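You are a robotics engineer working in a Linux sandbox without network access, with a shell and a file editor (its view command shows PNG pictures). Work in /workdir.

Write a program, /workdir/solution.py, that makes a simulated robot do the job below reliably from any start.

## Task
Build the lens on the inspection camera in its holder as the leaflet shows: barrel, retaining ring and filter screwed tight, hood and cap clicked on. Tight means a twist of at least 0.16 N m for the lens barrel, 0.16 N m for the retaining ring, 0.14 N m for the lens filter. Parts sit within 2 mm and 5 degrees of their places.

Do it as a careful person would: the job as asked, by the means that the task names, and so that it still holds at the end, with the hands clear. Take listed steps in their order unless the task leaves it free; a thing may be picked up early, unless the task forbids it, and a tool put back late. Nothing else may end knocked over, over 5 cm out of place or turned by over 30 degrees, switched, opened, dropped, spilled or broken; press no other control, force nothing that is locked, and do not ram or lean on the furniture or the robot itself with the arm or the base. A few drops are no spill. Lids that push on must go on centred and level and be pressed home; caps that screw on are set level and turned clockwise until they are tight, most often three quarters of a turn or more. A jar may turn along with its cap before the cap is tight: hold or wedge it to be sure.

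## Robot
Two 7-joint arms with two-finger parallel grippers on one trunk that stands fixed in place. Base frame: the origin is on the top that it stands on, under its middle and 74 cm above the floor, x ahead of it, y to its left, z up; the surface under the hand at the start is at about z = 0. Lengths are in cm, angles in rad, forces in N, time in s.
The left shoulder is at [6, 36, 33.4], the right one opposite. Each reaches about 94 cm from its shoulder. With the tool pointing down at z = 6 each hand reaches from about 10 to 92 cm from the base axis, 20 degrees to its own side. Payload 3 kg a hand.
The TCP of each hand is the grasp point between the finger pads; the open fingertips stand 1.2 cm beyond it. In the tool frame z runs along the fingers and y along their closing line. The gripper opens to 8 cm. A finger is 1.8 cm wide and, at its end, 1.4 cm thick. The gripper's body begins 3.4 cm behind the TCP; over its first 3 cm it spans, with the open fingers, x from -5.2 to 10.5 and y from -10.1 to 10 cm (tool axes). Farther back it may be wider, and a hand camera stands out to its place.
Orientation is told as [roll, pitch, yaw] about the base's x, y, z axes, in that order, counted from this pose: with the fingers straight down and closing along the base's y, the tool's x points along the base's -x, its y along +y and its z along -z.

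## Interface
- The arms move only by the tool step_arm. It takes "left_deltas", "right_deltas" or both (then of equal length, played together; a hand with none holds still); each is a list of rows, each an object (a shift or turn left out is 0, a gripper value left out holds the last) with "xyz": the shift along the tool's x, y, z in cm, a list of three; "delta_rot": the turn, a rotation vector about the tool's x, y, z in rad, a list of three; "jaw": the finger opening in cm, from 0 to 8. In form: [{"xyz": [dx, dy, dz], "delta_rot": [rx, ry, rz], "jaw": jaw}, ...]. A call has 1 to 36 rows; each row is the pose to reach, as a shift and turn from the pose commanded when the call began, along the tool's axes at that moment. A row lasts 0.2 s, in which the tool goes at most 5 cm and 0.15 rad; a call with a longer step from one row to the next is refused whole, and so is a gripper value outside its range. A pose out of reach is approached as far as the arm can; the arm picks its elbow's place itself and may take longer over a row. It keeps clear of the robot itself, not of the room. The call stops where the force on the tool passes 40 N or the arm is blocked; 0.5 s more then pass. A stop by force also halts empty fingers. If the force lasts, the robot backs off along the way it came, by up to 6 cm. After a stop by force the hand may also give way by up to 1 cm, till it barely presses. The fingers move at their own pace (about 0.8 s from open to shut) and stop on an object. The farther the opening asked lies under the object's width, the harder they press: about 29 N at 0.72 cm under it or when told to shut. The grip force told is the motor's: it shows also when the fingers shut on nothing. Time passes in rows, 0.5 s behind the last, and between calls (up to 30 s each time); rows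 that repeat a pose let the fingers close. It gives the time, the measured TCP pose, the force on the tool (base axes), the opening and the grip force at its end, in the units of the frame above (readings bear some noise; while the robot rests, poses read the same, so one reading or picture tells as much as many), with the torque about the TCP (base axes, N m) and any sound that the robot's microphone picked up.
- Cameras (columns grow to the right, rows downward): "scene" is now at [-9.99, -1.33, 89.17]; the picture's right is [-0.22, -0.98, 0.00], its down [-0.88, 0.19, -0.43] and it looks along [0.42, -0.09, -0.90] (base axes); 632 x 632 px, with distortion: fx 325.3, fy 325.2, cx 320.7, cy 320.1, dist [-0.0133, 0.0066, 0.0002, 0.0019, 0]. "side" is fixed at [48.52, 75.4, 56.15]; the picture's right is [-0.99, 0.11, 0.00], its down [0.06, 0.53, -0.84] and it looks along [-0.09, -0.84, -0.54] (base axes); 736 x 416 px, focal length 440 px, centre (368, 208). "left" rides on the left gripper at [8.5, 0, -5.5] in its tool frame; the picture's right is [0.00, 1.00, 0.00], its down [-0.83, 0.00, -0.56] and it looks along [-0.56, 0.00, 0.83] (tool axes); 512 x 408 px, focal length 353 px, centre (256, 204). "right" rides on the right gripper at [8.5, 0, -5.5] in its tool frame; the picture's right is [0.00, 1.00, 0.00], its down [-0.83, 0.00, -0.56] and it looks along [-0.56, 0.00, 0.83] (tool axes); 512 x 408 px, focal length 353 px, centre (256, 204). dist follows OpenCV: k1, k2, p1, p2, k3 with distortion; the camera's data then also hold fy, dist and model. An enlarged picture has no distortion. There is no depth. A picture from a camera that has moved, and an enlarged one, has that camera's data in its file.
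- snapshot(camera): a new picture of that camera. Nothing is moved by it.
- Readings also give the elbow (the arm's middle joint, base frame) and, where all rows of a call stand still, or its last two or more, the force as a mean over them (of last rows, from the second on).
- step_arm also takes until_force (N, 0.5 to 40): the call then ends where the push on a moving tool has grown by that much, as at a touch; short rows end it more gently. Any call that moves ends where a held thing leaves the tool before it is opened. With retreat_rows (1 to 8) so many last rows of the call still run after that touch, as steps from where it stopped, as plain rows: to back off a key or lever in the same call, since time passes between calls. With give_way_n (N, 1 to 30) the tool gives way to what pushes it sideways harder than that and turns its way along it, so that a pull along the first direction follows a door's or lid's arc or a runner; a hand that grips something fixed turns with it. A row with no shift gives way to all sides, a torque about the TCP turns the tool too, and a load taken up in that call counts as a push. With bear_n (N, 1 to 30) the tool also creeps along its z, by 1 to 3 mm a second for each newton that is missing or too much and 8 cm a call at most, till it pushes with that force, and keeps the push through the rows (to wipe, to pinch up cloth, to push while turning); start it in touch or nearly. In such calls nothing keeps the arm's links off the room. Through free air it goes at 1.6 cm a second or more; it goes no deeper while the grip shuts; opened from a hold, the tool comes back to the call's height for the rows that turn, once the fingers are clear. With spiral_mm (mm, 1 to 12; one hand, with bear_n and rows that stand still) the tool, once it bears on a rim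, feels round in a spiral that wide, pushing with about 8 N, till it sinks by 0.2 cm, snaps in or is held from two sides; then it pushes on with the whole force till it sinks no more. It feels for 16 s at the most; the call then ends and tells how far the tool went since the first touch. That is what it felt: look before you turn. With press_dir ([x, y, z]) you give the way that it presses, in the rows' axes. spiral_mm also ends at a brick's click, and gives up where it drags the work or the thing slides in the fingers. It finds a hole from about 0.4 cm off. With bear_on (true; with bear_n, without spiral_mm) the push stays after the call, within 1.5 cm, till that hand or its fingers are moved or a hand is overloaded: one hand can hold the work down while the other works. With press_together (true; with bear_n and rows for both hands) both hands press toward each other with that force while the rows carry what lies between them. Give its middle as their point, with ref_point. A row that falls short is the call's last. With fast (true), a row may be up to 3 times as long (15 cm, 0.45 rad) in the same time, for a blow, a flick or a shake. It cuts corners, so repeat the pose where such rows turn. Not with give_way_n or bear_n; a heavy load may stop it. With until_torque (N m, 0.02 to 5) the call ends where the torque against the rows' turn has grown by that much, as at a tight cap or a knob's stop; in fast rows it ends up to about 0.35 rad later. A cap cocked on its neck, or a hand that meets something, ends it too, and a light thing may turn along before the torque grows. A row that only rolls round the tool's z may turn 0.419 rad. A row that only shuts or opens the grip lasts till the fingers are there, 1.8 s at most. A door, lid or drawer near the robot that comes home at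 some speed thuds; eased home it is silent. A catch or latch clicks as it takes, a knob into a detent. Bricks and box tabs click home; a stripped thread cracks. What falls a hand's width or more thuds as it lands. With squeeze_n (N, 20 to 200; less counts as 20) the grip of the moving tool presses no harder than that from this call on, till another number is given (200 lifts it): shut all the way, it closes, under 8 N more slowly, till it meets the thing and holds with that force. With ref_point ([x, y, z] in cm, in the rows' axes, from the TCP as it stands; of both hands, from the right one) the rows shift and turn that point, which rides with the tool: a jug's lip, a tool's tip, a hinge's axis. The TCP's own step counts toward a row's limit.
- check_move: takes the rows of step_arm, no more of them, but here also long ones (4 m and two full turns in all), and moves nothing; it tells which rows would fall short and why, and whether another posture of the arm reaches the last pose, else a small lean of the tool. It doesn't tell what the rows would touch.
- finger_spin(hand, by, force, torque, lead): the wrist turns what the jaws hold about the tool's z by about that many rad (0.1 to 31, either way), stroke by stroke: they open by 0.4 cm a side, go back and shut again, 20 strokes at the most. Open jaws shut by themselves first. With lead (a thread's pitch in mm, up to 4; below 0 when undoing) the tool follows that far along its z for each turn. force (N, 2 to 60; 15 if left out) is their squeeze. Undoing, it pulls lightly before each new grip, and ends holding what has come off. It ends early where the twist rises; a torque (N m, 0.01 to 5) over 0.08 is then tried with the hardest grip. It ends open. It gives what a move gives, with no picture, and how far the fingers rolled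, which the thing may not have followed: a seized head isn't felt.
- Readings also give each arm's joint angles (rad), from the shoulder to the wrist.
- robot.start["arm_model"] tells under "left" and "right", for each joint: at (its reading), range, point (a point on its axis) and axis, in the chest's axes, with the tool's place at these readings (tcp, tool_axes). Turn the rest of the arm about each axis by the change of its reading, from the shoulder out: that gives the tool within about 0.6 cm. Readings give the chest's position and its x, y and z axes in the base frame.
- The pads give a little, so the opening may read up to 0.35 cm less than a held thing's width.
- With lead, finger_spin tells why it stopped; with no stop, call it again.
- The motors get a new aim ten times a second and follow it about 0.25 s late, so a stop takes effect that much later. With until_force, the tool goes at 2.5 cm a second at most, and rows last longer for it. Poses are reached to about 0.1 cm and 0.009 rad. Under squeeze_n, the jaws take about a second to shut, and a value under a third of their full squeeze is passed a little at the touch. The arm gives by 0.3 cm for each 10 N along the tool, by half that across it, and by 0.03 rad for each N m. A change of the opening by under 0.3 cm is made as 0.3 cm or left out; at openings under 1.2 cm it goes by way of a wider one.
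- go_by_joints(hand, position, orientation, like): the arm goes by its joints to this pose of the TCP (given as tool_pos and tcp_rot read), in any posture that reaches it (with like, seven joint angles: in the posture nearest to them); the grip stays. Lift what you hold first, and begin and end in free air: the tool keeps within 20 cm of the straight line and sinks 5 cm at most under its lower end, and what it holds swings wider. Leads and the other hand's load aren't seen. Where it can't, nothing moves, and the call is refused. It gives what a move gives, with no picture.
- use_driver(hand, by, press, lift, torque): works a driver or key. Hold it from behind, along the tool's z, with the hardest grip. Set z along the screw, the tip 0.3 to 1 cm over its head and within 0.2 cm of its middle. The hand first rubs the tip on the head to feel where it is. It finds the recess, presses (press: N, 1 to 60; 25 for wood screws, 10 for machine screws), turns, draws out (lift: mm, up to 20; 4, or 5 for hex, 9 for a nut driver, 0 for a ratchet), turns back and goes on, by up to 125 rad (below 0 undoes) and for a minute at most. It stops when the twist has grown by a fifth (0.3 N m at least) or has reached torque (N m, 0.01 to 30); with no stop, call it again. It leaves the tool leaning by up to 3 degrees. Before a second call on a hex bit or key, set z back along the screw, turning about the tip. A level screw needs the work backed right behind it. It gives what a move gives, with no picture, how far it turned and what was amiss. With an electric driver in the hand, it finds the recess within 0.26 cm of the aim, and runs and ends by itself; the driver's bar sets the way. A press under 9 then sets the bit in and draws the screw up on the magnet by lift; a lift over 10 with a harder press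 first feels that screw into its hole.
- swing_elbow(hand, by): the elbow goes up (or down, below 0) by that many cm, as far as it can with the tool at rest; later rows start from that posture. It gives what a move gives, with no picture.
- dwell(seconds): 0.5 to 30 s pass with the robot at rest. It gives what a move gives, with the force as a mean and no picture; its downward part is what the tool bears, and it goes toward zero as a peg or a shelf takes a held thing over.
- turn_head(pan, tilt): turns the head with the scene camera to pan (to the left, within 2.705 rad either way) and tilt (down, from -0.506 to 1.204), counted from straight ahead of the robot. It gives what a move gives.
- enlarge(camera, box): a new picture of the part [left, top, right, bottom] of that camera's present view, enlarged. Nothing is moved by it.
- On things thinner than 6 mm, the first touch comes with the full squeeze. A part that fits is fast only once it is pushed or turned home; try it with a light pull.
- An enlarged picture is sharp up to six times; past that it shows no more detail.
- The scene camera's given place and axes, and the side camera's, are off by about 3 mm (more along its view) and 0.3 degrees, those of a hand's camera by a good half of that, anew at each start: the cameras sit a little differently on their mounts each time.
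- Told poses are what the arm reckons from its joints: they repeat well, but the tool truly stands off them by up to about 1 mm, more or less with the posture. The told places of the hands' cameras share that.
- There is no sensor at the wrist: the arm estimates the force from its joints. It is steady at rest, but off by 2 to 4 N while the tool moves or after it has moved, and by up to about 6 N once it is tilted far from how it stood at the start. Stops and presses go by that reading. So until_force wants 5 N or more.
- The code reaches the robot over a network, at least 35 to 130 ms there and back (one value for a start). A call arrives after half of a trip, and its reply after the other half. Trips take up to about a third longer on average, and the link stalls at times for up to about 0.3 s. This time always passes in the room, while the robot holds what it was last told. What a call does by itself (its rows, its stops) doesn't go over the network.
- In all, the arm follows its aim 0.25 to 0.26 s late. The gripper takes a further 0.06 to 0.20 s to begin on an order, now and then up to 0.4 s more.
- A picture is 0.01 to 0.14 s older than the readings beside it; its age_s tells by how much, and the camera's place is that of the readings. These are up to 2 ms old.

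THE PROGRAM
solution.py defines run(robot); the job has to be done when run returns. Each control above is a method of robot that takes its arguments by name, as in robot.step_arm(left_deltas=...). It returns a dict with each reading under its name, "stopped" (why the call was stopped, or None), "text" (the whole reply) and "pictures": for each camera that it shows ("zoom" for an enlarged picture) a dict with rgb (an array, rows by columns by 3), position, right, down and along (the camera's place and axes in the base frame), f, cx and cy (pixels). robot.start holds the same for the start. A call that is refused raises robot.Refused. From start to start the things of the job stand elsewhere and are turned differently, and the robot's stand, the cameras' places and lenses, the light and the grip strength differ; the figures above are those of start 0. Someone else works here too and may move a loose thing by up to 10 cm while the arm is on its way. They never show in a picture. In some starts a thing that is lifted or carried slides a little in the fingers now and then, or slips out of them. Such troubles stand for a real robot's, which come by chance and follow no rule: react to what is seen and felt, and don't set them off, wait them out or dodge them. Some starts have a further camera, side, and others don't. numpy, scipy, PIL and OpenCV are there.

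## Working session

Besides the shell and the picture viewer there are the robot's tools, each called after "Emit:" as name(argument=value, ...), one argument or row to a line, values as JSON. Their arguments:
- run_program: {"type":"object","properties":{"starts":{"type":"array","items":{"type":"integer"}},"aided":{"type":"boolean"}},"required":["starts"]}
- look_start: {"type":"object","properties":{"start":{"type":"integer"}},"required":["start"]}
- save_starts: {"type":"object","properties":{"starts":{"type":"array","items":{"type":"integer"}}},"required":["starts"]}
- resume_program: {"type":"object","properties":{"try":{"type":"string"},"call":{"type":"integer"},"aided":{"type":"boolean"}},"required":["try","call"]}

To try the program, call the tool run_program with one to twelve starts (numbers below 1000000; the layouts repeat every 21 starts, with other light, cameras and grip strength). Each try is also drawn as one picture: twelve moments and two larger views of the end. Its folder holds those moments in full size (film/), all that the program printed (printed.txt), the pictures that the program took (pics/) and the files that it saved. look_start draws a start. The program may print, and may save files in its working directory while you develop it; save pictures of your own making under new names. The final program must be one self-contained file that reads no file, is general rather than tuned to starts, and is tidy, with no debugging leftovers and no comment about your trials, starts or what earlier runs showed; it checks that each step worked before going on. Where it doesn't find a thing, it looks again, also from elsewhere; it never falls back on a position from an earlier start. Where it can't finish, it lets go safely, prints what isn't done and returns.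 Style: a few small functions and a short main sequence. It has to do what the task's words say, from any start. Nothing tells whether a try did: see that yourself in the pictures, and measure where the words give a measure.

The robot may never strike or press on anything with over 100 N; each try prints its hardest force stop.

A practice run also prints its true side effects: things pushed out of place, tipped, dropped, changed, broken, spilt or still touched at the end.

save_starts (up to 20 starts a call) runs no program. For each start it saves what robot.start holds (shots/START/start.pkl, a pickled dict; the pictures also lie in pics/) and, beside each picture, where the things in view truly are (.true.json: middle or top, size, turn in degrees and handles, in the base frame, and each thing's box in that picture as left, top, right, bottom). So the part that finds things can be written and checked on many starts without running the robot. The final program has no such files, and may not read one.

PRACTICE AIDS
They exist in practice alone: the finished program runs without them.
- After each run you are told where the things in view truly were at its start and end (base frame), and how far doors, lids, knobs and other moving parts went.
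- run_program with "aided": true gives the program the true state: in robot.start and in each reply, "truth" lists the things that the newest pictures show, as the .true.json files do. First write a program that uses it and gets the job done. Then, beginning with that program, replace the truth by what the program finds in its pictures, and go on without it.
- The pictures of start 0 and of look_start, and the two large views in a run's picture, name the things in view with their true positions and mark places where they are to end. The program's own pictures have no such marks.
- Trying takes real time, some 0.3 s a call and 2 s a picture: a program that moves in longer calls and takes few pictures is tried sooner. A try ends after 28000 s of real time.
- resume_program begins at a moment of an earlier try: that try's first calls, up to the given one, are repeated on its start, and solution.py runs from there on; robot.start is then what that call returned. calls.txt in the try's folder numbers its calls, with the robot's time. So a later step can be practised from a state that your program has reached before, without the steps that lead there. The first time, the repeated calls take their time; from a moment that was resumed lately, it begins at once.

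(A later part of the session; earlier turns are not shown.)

View /workdir/runs/041_start21/film.png

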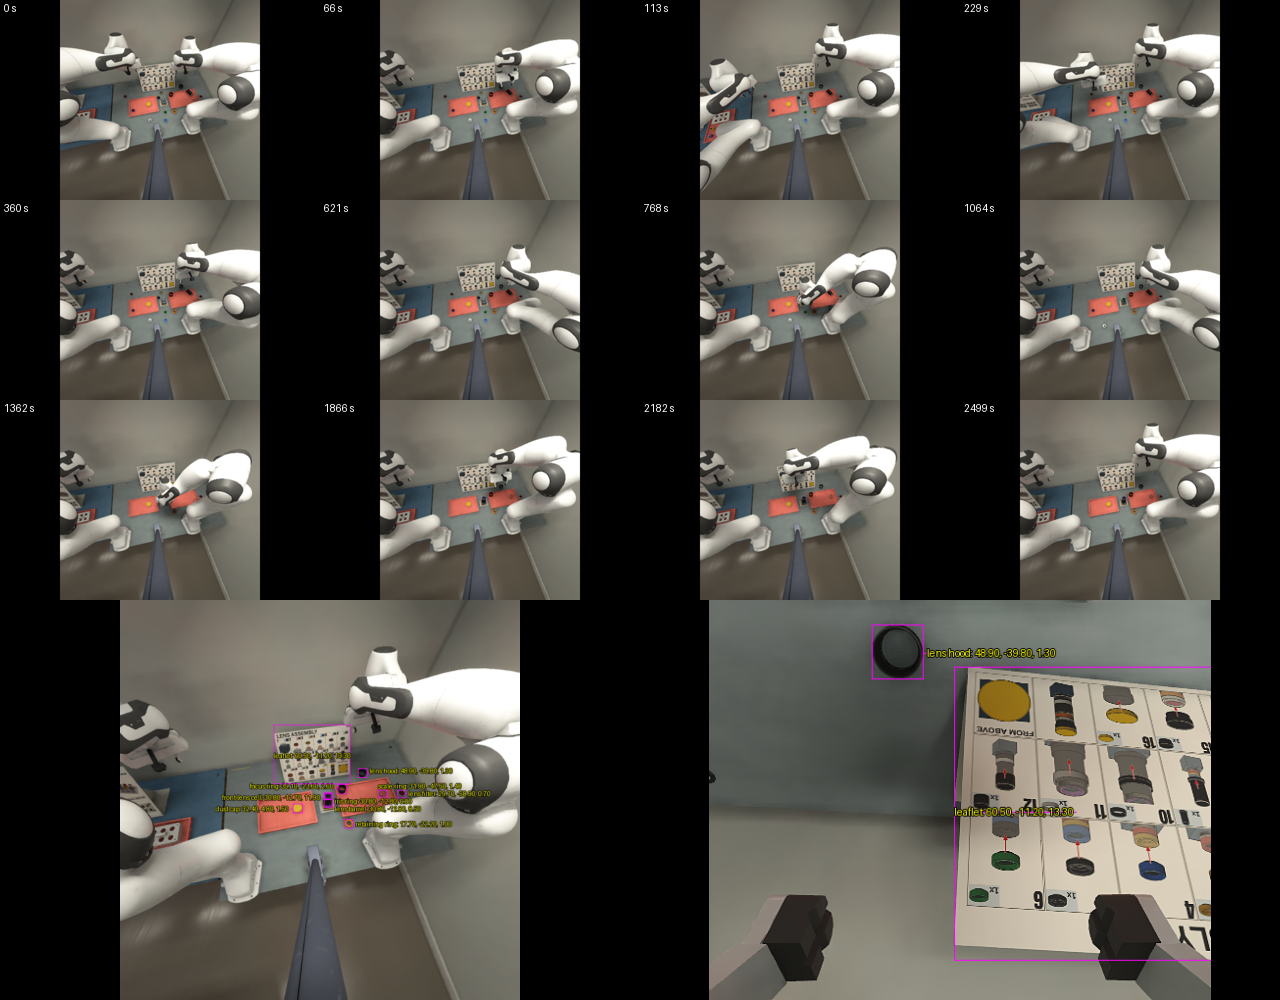

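```bash
cd /workdir && cut -c1-260 runs/041_start21/log.txt | grep -v "^  \[[0-9]*\] mount" | sed -n 1,75p
```

```text
located 41 [] []
camera [-0.02  0.04  0.26] [ 1.64  0.72 -0.21] [ 30.75 -12.76] [ 0.01 -0.04 -0.26 -0.02 -0.01 -0.15 -0.08  0.06  0.32  0.03  0.02  0.41  0.05 -0.05  0.38 -0.01  0.02  0.41]
camera [-0.05  0.02 -0.16] [2.34 1.48 2.76] [ 30.75 -12.84] [ 0.05 -0.04 -0.06  0.03  0.02 -0.22 -0.06  0.27 -0.08 -0.09 -0.22 -0.3  -0.04  0.02 -0.05  0.14 -0.01  0.58]
STATE 0 call 188 clock 160.9
take rear lens cell left twist -0.08 z [ 0.  0. -1.] jaw 4.8 awkward 0.0 [48.81 31.95  1.8 ]
  [12] inspect rear lens cell 0.79 [-0.01 -0.1   0.  ] [0. 0. 1.] | true [48.9, 31.8] [0.0, 1.4] 0 seen [48.8  31.85] 0.0
  [13] inspect rear lens cell 0.78 [-0.   -0.03  0.  ] [0. 0. 1.] | true [48.9, 31.8] [0.0, 1.4] 0 seen [48.8  31.82] 0.0
  down [-0.07 -0.01 -0.04]
  gap 3.32 23.6
   ! 209 go_by_joints stopped (left hand): the held thing left the tool; the commanded pose is now the measured one
TROUBLE 209 the left arm was stopped: stopped (left hand): the held thing left the tool; the commanded pose is now the measured one
located 46 [] [('rear lens cell', array([50.55, 24.08,  0.7 ]), array([0., 0., 1.]), np.float64(0.8))]
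take rear lens cell left twist -0.09 z [ 0.  0. -1.] jaw 4.8 awkward 0.0 [50.55 24.08  1.8 ]
  [14] inspect rear lens cell 0.82 [ 0.03 -0.02  0.  ] [0. 0. 1.] | true [50.6, 24.0] [0.0, 1.4] 0 seen [50.58 24.06] 0.0
  [15] inspect rear lens cell 0.75 [ 0.01 -0.02  0.  ] [0. 0. 1.] | true [50.6, 24.0] [0.0, 1.4] 0 seen [50.59 24.04] 0.0
  down [-0.02  0.03 -0.  ]
  gap 3.28 23.2
   ~ 322 heard: thud
   ! 322 go_by_joints stopped (left hand): the held thing left the tool; the commanded pose is now the measured one
TROUBLE 322 the left arm was stopped: stopped (left hand): the held thing left the tool; the commanded pose is now the measured one
located 47 [] [('rear lens cell', array([50.39, 23.7 ,  0.7 ]), array([0., 0., 1.]), np.float64(0.8))]
take rear lens cell left twist 1.67 z [ 0.  0. -1.] jaw 4.8 awkward 0.0 [50.39 23.7   1.8 ]
  [16] inspect rear lens cell 0.82 [ 0.03 -0.03  0.  ] [0. 0. 1.] | true [50.5, 23.7] [0.0, 1.4] 0 seen [50.42 23.68] 0.0
  [17] inspect rear lens cell 0.71 [0.   0.04 0.  ] [0. 0. 1.] | true [50.5, 23.7] [0.0, 1.4] 0 seen [50.43 23.72] 0.0
  down [-0.   -0.02 -0.  ]
  gap 3.32 24.0
  [18] held rear lens cell 0.8 [ 0.22  0.01 -0.01] [-0.14  0.21  0.  ] | free 0.81 [ 0.23  0.01 -0.02] [-0.22  0.21  0.  ] gap 3.28 | true [34.8, -15.4] [6.6, 8.0] 0 seen [ 34.78 -15.4 ] 6.65
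  [19] top camera's mount 0.89 [-0.01 -0.01 -0.  ]
   ! 443 step_arm stopped in row 6 (left hand): touch
  lowered [-0.    0.    0.22] True [-1.5  1.   1. ] gap 3.28
  [20] seat rear lens cell 0.82 [-0.04  0.02  0.04] [0.29 0.02] aside 0.0 | true [30.8, -12.8] [4.8, 6.2] 0 seen [ 30.71 -12.73] 4.84
STATE 1 call 446 clock 661.1
take short spacer right twist 0.19 z [ 0.  0. -1.] jaw 4.8 awkward 0.0 [ 45.15 -12.54   1.8 ]
  [21] inspect short spacer 0.69 [ 0.05 -0.09  0.  ] [0. 0. 1.] | true [45.3, -12.6] [0.0, 1.2] 0 seen [ 45.21 -12.63] 0.0
  [22] inspect short spacer 0.59 [0.01 0.01 0.  ] [0. 0. 1.] | true [45.3, -12.6] [0.0, 1.2] 0 seen [ 45.21 -12.63] 0.0
  down [ 0.01 -0.01  0.02]
  gap 3.28 23.6
  [23] held short spacer 0.7 [-0.01 -0.04 -0.01] [-0.27  0.23  0.  ] | free 0.71 [ 0.   -0.04 -0.02] [-0.35  0.22  0.  ] gap 3.25 | true [34.4, -9.4] [7.7, 8.9] 0 seen [34.34 -9.44] 7.74
  [24] top rear lens cell 0.76 [-0.01  0.02 -0.  ] | true [30.8, -12.8] [4.8, 6.2] 0 seen [ 30.74 -12.82] 4.8
   ! 473 step_arm stopped in row 6 (right hand): touch
  lowered [ 0.05  0.07 -0.02] True [-0.8  0.5  0.9] gap 3.25
  [25] seat short spacer 0.68 [-0.02  0.05  0.06] [0.51 0.61] aside 0.08 | true [30.8, -12.7] [5.8, 7.0] 0 seen [ 30.74 -12.78] 5.86
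STATE 2 call 476 clock 695.5
take second lens cell right twist -0.84 z [ 0.  0. -1.] jaw 4.8 awkward 0.0 [  9.79 -10.19   1.8 ]
  [26] inspect second lens cell 0.69 [ 0.07 -0.07  0.  ] [0. 0. 1.] | true [9.9, -10.2] [0.0, 1.6] 0 seen [  9.86 -10.26] 0.0
  [27] inspect second lens cell 0.72 [-0.03 -0.01  0.  ] [0. 0. 1.] | true [9.9, -10.2] [0.0, 1.6] 0 seen [  9.83 -10.27] 0.0
  down [-0.04 -0.02  0.  ]
  gap 3.32 23.7
  refused [46.48 -7.35 20.42] [ 0.93 -0.02 -0.3   2.54 -1.13  0.45  0.61]
  [28] held second lens cell 0.78 [-0.   -0.   -0.01] [-0.45 -0.39  0.  ] | free 0.8 [ 0.01 -0.01 -0.02] [-0.6  -0.26  0.01] gap 3.32 | true [34.4, -9.4] [8.5, 10.1] 0 seen [34.34 -9.4 ] 8.49
  [29] top short spacer 0.51 [ 0.01  0.1  -0.  ] | true [30.8, -12.7] [5.8, 7.0] 0 seen [ 30.76 -12.74] 5.8
   ! 513 step_arm stopped in row 7 (right hand): touch
  lowered [ 0.05 -0.01  0.05] True [-0.8  1.5 -0.7] gap 3.32
  [30] seat second lens cell 0.8 [0.03 0.05 0.03] [0.58 0.08] aside 0.06 | true [30.8, -12.7] [6.6, 8.2] 0 seen [ 30.79 -12.78] 6.63
STATE 3 call 516 clock 741.2
take aperture stop right twist -0.52 z [ 0.  0. -1.] jaw 4.8 awkward 0.0 [38.67 -8.12  1.8 ]
  [31] inspect aperture stop 0.59 [ 0.08 -0.09  0.  ] [0. 0. 1.] | true [38.8, -8.2] [0.0, 1.3] 0 seen [38.75 -8.21] 0.0
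  [32] inspect aperture stop 0.61 [0.   0.01 0.  ] [0. 0. 1.] | true [38.8, -8.2] [0.0, 1.3] 0 seen [38.75 -8.21] 0.0
  down [0.01 0.02 0.02]
  gap 3.25 23.7
  [33] held aperture stop 0.74 [-0.01  0.    0.02] [0.31 0.13 0.  ] | free 0.75 [-0.02  0.    0.02] [0.37 0.19 0.  ] gap 3.25 | true [34.3, -9.4] [9.7, 11.0] 0 seen [34.33 -9.42] 9.71
  [34] top second lens cell 0.74 [ 0.02  0.06 -0.  ] | true [30.8, -12.7] [6.6, 8.2] 0 seen [ 30.77 -12.77] 6.6
  lowered [ 0.09  0.03 -0.03] False [-0.6  1.   5.5] gap 3.25
  [35] seat aperture stop 0.71 [ 0.11  0.06 -0.03] [-0.27 -0.24] aside 0.06 | true [30.9, -12.8] [7.8, 9.1] 0 seen [ 30.86 -12.77] 7.77
STATE 4 call 544 clock 767.0
take third lens cell left twist 0.43 z [ 0.  0. -1.] jaw 4.8 awkward 0.0 [ 18.99 -12.05   1.8 ]
  [36] inspect third lens cell 0.77 [ 0.01 -0.02  0.  ] [0. 0. 1.] | true [19.1, -12.1] [0.0, 1.4] 0 seen [ 19.   -12.07] 0.0
  [37] inspect third lens cell 0.79 [ 0.01 -0.01  0.  ] [0. 0. 1.] | true [19.1, -12.1] [0.0, 1.4] 0 seen [ 19.01 -12.08] 0.0
  down [ 0.01  0.07 -0.06]
  gap 3.32 23.1
  [38] held third lens cell 0.8 [-0.01 -0.02 -0.02] [0.78 0.06 0.  ] | free 0.82 [ 0.02 -0.02 -0.04] [ 0.47 -0.04  0.  ] gap 3.32 | true [33.0, -17.3] [10.5, 11.9] 0 seen [ 32.97 -17.24] 10.56
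  [39] top aperture stop 0.64 [ 0.03  0.05 -0.  ] | true [30.9, -12.8] [7.8, 9.1] 0 seen [ 30.78 -12.71] 7.8
  lowered [ 0.03 -0.1   0.03] False [0.  0.4 5. ] gap 3.32
  [40] seat third lens cell 0.8 [ 0.03 -0.    0.04] [-0.46 -0.14] aside 0.04 | true [30.9, -12.8] [8.7, 10.1] 0 seen [ 30.77 -12.76] 8.74
STATE 5 call 574 clock 797.8
```

```bash
cd /workdir && cut -c1-260 runs/041_start21/log.txt | grep -v "^  \[[0-9]*\] mount" | sed -n 76,220p
```

```text
take long spacer left twist -0.77 z [ 0.  0. -1.] jaw 4.8 awkward 0.0 [13.53  6.17  1.8 ]
  [41] inspect long spacer 0.65 [ 0.05 -0.02  0.  ] [0. 0. 1.] | true [13.6, 6.1] [0.0, 1.8] 0 seen [13.58  6.14] 0.0
  [42] inspect long spacer 0.12 [-0.01 -0.01  0.  ] [0. 0. 1.] | true [8.8, 12.5] [0.0, 1.8] 0 seen [13.57  6.14] 0.0
TROUBLE 589 the long spacer is not as it was
located 38 [] [('long spacer', array([ 8.72, 12.59,  0.9 ]), array([0., 0., 1.]), np.float64(0.71))]
take long spacer left twist -0.64 z [ 0.  0. -1.] jaw 4.8 awkward 0.0 [ 8.72 12.59  1.8 ]
  [43] inspect long spacer 0.68 [0.03 0.03 0.  ] [0. 0. 1.] | true [8.8, 12.5] [0.0, 1.8] 0 seen [ 8.75 12.63] 0.0
  [44] inspect long spacer 0.61 [ 0.01 -0.05  0.  ] [0. 0. 1.] | true [8.8, 12.5] [0.0, 1.8] 0 seen [ 8.76 12.58] 0.0
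  down [-0.04  0.    0.01]
  gap 3.32 23.7
  refused [30.21  8.52 11.76] [ 1.51  0.06 -0.92  2.75 -1.77 -0.1   1.26]
  [45] held long spacer 0.69 [ 0.02  0.03 -0.  ] [ 0.37 -0.27  0.  ] | free 0.7 [0.01 0.03 0.  ] [ 0.52 -0.23  0.  ] gap 3.28 | true [30.5, -17.7] [11.5, 13.3] 0 seen [ 30.45 -17.61] 11.57
  [46] top third lens cell 0.79 [ 0.07 -0.   -0.  ] | true [30.9, -12.8] [8.7, 10.1] 0 seen [ 30.82 -12.76] 8.7
   ! 716 step_arm stopped in row 6 (left hand): touch
  lowered [ 0.04 -0.03  0.01] True [-0.4  0.4  1.7] gap 3.28
  [47] seat long spacer 0.75 [-0.18  0.06  0.02] [-0.   -0.23] aside 0.18 | true [30.6, -12.8] [9.7, 11.5] 0 seen [ 30.57 -12.7 ] 9.72
STATE 6 call 719 clock 1121.0
take front lens cell right twist -0.01 z [ 0.  0. -1.] jaw 4.8 awkward 0.0 [27.92 22.99  2.6 ]
  [48] inspect front lens cell 0.78 [ 0.06 -0.14  0.  ] [0. 0. 1.] | true [28.0, 22.9] [0.8, 2.4] 0 seen [27.99 22.85] 0.8
  [49] inspect front lens cell 0.72 [-0.01  0.01  0.  ] [0. 0. 1.] | true [28.0, 22.9] [0.8, 2.4] 0 seen [27.97 22.86] 0.8
  down [-0.    0.   -0.02]
  gap 3.28 24.3
  [50] held front lens cell 0.76 [0.04 0.01 0.  ] [-0.58 -0.04  0.  ] | free 0.79 [ 0.05  0.01 -0.  ] [-0.67  0.07  0.  ] gap 3.28 | true [34.4, -9.5] [13.1, 14.7] 0 seen [34.34 -9.52] 13.07
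  [51] top long spacer 0.54 [-0.19  0.02 -0.  ] | true [30.6, -12.8] [9.7, 11.5] 0 seen [ 30.56 -12.82] 9.7
   ! 744 step_arm stopped in row 6 (right hand): touch
  lowered [-0.04 -0.01 -0.  ] True [-0.8  1.   1.7] gap 3.28
  [52] seat front lens cell 0.83 [-0.16  0.02 -0.04] [0.29 0.33] aside 0.16 | true [30.6, -12.8] [11.1, 12.7] 0 seen [ 30.59 -12.81] 11.06
STATE 7 call 747 clock 1154.1
take lens barrel right twist 2.4 z [ 0.66  0.25 -0.71] jaw 6.18 awkward 1.88 [ 34.44 -47.41   2.95]
  [53] inspect lens barrel 0.52 [ 0.06  0.19 -0.11] [-0.91 -0.42 -0.02] | true [36.6, -46.7] [0.5, 5.6] 93 seen [ 36.58 -46.75] 3.11
  [54] inspect lens barrel 0.56 [0.03 0.02 0.1 ] [-0.91 -0.42 -0.04] | true [36.6, -46.7] [0.5, 5.6] 93 seen [ 36.61 -46.72] 3.21
  down [-0.08 -0.02 -0.01]
  gap 4.07 25.6
  [55] held lens barrel 0.41 [-0.1  -0.    0.08] [ 0.35 -0.11 -0.38] | free 0.47 [-0.12 -0.03  0.2 ] [ 0.08 -0.21 -0.08] gap 4.07 | true [36.6, -46.7] [3.0, 8.1] 92 seen [ 36.58 -46.71] 5.62
  [56] held lens barrel 0.44 [-0.03 -0.03  0.02] [-0.04 -0.01  0.04] | free 0.45 [-0.03 -0.03  0.02] [-0.11 -0.    0.12] gap 4.07 | true [49.9, -50.0] [2.0, 10.2] 1 seen [ 49.95 -50.05] 2.0
put down -0.52 [ 0.71  0.15 -0.68] [ 49.88 -50.01   6.22] axis [0. 0. 1.] fall 0
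  set [-0.03 -0.02  0.04]
take lens barrel right twist 0.04 z [ 0.  0. -1.] jaw 6.18 awkward 0.0 [ 50.  -50.    7.2]
  [57] inspect lens barrel 0.45 [-0.2  -0.07  0.  ] [0. 0. 1.] | true [49.9, -50.0] [0.0, 8.2] 0 seen [ 49.8  -50.07] 0.0
  [58] inspect lens barrel 0.47 [0.01 0.   0.  ] [0. 0. 1.] | true [49.9, -50.0] [0.0, 8.2] 0 seen [ 49.81 -50.07] 0.0
  down [ 0.01 -0.05  0.01]
  gap 4.07 24.5
  [59] held lens barrel 0.53 [-0.05 -0.02  0.03] [-0.12 -0.1   0.  ] | free 0.54 [-0.06 -0.02  0.04] [-0.18 -0.09  0.  ] gap 4.07 | true [34.3, -9.4] [14.3, 22.5] 0 seen [34.34 -9.4 ] 14.23
  [60] top front lens cell 0.52 [-0.23 -0.01 -0.  ] | true [30.6, -12.8] [11.1, 12.7] 0 seen [ 30.52 -12.85] 11.1
   ! 804 step_arm stopped in row 23 (right hand): touch
  lowered [0.13 0.08 0.32] True [ 1.2 -1.2  2.1] gap 4.07
  [61] seat lens barrel 0.62 [ 0.05  0.04 -0.05] [0.23 0.23] aside 0.02 | true [30.8, -12.8] [4.7, 12.9] 0 seen [ 30.81 -12.78] 4.65
  spin 13.0 6 [ 0.2  -0.01 -0.1 ] [ 0.3 -0.5]
   ! 811 finger_spin the twist at the wrist rose to the torque asked for
  spin 11.94 7 [ 0.21  0.01 -0.02] [0.  0.3]
STATE 8 call 811 clock 1362.2
take iris ring right twist -0.29 z [-0.73  0.13 -0.67] jaw 6.2 awkward 4.68 [ 18.36 -42.19   2.02]
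  [62] inspect iris ring 0.38 [ 0.22 -0.2   0.  ] [0. 0. 1.] | true [18.1, -42.0] [0.0, 1.4] 0 seen [ 18.09 -42.31] 0.0
  [63] inspect iris ring 0.79 [-0.08  0.29  0.  ] [0. 0. 1.] | true [18.1, -42.0] [0.0, 1.4] 0 seen [ 18.01 -42.02] 0.0
  down [-0.02 -0.05 -0.07]
  gap 4.62 22.8
  [64] held iris ring 0.81 [ 0.01 -0.   -0.03] [0.11 0.41 0.13] | free 0.82 [ 0.01 -0.   -0.04] [0.07 0.43 0.08] gap 4.62 | true [18.0, -42.0] [2.5, 3.9] 0 seen [ 17.93 -42.04] 2.54
  [65] held iris ring 0.8 [-0.02  0.02  0.03] [ 0.01 -0.27  0.  ] | free 0.81 [-0.03  0.02  0.04] [ 0.06 -0.27  0.07] gap 4.62 | true [34.0, -44.0] [2.7, 4.1] 0 seen [ 33.92 -44.07] 2.75
put down 1.03 [-0.18  0.72 -0.67] [ 34.1  -44.46   2.76] axis [-0.  0.  1.] fall 0
   ! 835 step_arm stopped in row 8 (right hand): touch
  set [ 0.   -0.06  0.01]
take iris ring right twist 0.07 z [ 0.  0. -1.] jaw 6.2 awkward 0.0 [ 34.  -44.    2.7]
  [66] inspect iris ring 0.59 [ 0.05 -0.09  0.  ] [0. 0. 1.] | true [34.1, -44.0] [0.8, 2.2] 0 seen [ 34.05 -44.09] 0.8
  [67] inspect iris ring 0.54 [0.01 0.02 0.  ] [0. 0. 1.] | true [34.1, -44.0] [0.8, 2.2] 0 seen [ 34.05 -44.08] 0.8
  down [-0.05  0.01 -0.06]
  gap 4.62 23.0
  refused [ 47.85 -27.43  11.61] [-0.01  0.1   0.34  2.69  1.16  0.1  -1.07]
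  [68] held iris ring 0.54 [-0.03  0.01 -0.01] [ 1.69 -0.21  0.02] | free 0.58 [-0.23  0.07  0.16] [ 1.95 -0.51  0.03] gap 4.6 | true [34.4, -9.4] [14.2, 15.6] 0 seen [34.38 -9.42] 14.26
  [69] top lens barrel 0.58 [-0.02  0.04 -0.  ] | true [30.8, -12.8] [4.4, 12.6] 0 seen [ 30.72 -12.81] 4.4
  lowered [0.04 0.06 2.57] False [ 0.   0.6 -1.4] gap 4.6
  [70] seat iris ring 0.2 [0.12 0.13 0.22] [ 1.35 -1.13] aside 0.28 | true [30.8, -12.8] [5.3, 6.7] 0 seen [ 30.89 -12.72] 5.52
  [71] seat iris ring 0.17 [0.18 0.19 0.88] [ 1.05 -0.13] aside 0.77 | true [30.8, -12.8] [5.3, 6.7] 0 seen [ 30.94 -12.65] 6.18
  [72] seat iris ring 0.23 [ 0.05  0.01 -0.04] [-1.7  -0.14] aside 0.01 | true [30.8, -12.8] [5.3, 6.7] 0 seen [ 30.78 -12.83] 5.26
STATE 9 call 873 clock 1430.7
take scale ring right twist 0.05 z [ 0.  0. -1.] jaw 6.1 awkward 3.5 [ 25.28 -50.49   2.95]
  [73] inspect scale ring 0.63 [0.19 0.14 0.  ] [0. 0. 1.] | true [25.5, -50.3] [0.8, 2.0] 0 seen [ 25.47 -50.35] 0.8
  [74] inspect scale ring 0.36 [ 0.01 -0.01  0.  ] [0. 0. 1.] | true [25.5, -50.3] [0.8, 2.0] 0 seen [ 25.48 -50.35] 0.8
  down [-0.02 -0.01 -0.03]
  gap 4.56 23.9
  [75] held scale ring 0.68 [ 0.   -0.01 -0.  ] [0.93 0.1  0.01] | free 0.7 [ 0.   -0.01 -0.01] [0.91 0.09 0.01] gap 4.56 | true [25.5, -50.3] [3.3, 4.5] 0 seen [ 25.46 -50.35] 3.31
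   ! 893 go_by_joints stopped (right hand): the held thing left the tool; the commanded pose is now the measured one
TROUBLE 893 the right arm was stopped: stopped (right hand): the held thing left the tool; the commanded pose is now the measured one
located 39 [] [('scale ring', array([ 46.46, -67.65,   2.35]), array([ 0.96,  0.28, -0.  ]), np.float64(0.78))]
TROUBLE 982 the scale ring is out of reach
TROUBLE 982 the scale ring is out of reach
located 33 [] [('scale ring', array([ 27.39, -52.29,   2.87]), array([-0.  , -0.72,  0.69]), np.float64(0.68))]
take scale ring right twist 0.92 z [ 0.    0.37 -0.93] jaw 5.4 awkward 3.06 [ 27.39 -52.28   2.86]
  [76] inspect scale ring 0.06 [ 0.01 -0.03 -0.  ] [-0.01 -0.72  0.7 ] | true [31.9, -47.5] [0.8, 2.0] 0 seen [ 27.39 -52.32] 2.46
TROUBLE 1070 the scale ring is not as it was
located 27 [] [('scale ring', array([ 37.97, -51.36,   3.8 ]), array([-0.  , -0.72,  0.69]), np.float64(0.67))]
take scale ring right twist -2.02 z [ 0.    0.37 -0.93] jaw 6.1 awkward 3.06 [ 37.97 -51.35   3.78]
  [77] inspect scale ring 0.12 [ 0.89 -1.55 -0.88] [-0.2  -0.69  0.7 ] | true [31.9, -47.5] [0.8, 2.0] 0 seen [ 38.74 -52.89] 2.51
TROUBLE 1157 the scale ring is not as it was
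located 30 [] [('scale ring', array([ 38.55, -51.43,   3.78]), array([-0.  , -0.72,  0.69]), np.float64(0.67))]
take scale ring right twist -2.01 z [ 0.    0.37 -0.93] jaw 6.1 awkward 3.06 [ 38.55 -51.42   3.76]
  [78] inspect scale ring 0.18 [ 0.26 -1.56 -0.57] [-0.2  -0.61  0.77] | true [31.9, -47.5] [0.8, 2.0] 0 seen [ 38.69 -52.93] 2.8
TROUBLE 1248 the scale ring is not as it was
located 26 [] [('scale ring', array([ 38.54, -51.47,   3.7 ]), array([-0.  , -0.72,  0.69]), np.float64(0.67))]
take scale ring right twist 1.13 z [ 0.    0.37 -0.93] jaw 6.1 awkward 3.06 [ 38.54 -51.45   3.69]
  [79] inspect scale ring 0.23 [ 0.24 -1.04  0.31] [-0.04 -0.84  0.55] | true [31.9, -47.5] [0.8, 2.0] 0 seen [ 38.76 -52.57] 3.59
  [80] inspect scale ring 0.23 [0.01 0.4  0.12] [-0.09 -0.78  0.62] | true [31.9, -47.5] [0.8, 2.0] 0 seen [ 38.74 -52.14] 3.72
  down [ 0.04  0.01 -0.01]
  gap 0.0 11.6
TROUBLE 1337 the fingers missed the scale ring
located 33 [] [('scale ring', array([ 38.56, -51.46,   3.72]), array([-0.  , -0.72,  0.69]), np.float64(0.67))]
take scale ring right twist -2.01 z [ 0.    0.37 -0.93] jaw 6.1 awkward 3.06 [ 38.56 -51.44   3.7 ]
  [81] inspect scale ring 0.16 [ 0.97 -1.4  -0.66] [ 0.41 -0.57  0.71] | true [31.9, -47.5] [0.8, 2.0] 0 seen [ 39.78 -52.77] 2.64
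TROUBLE 1433 the scale ring is not as it was
STATE end call 1433 clock 2491.6
```

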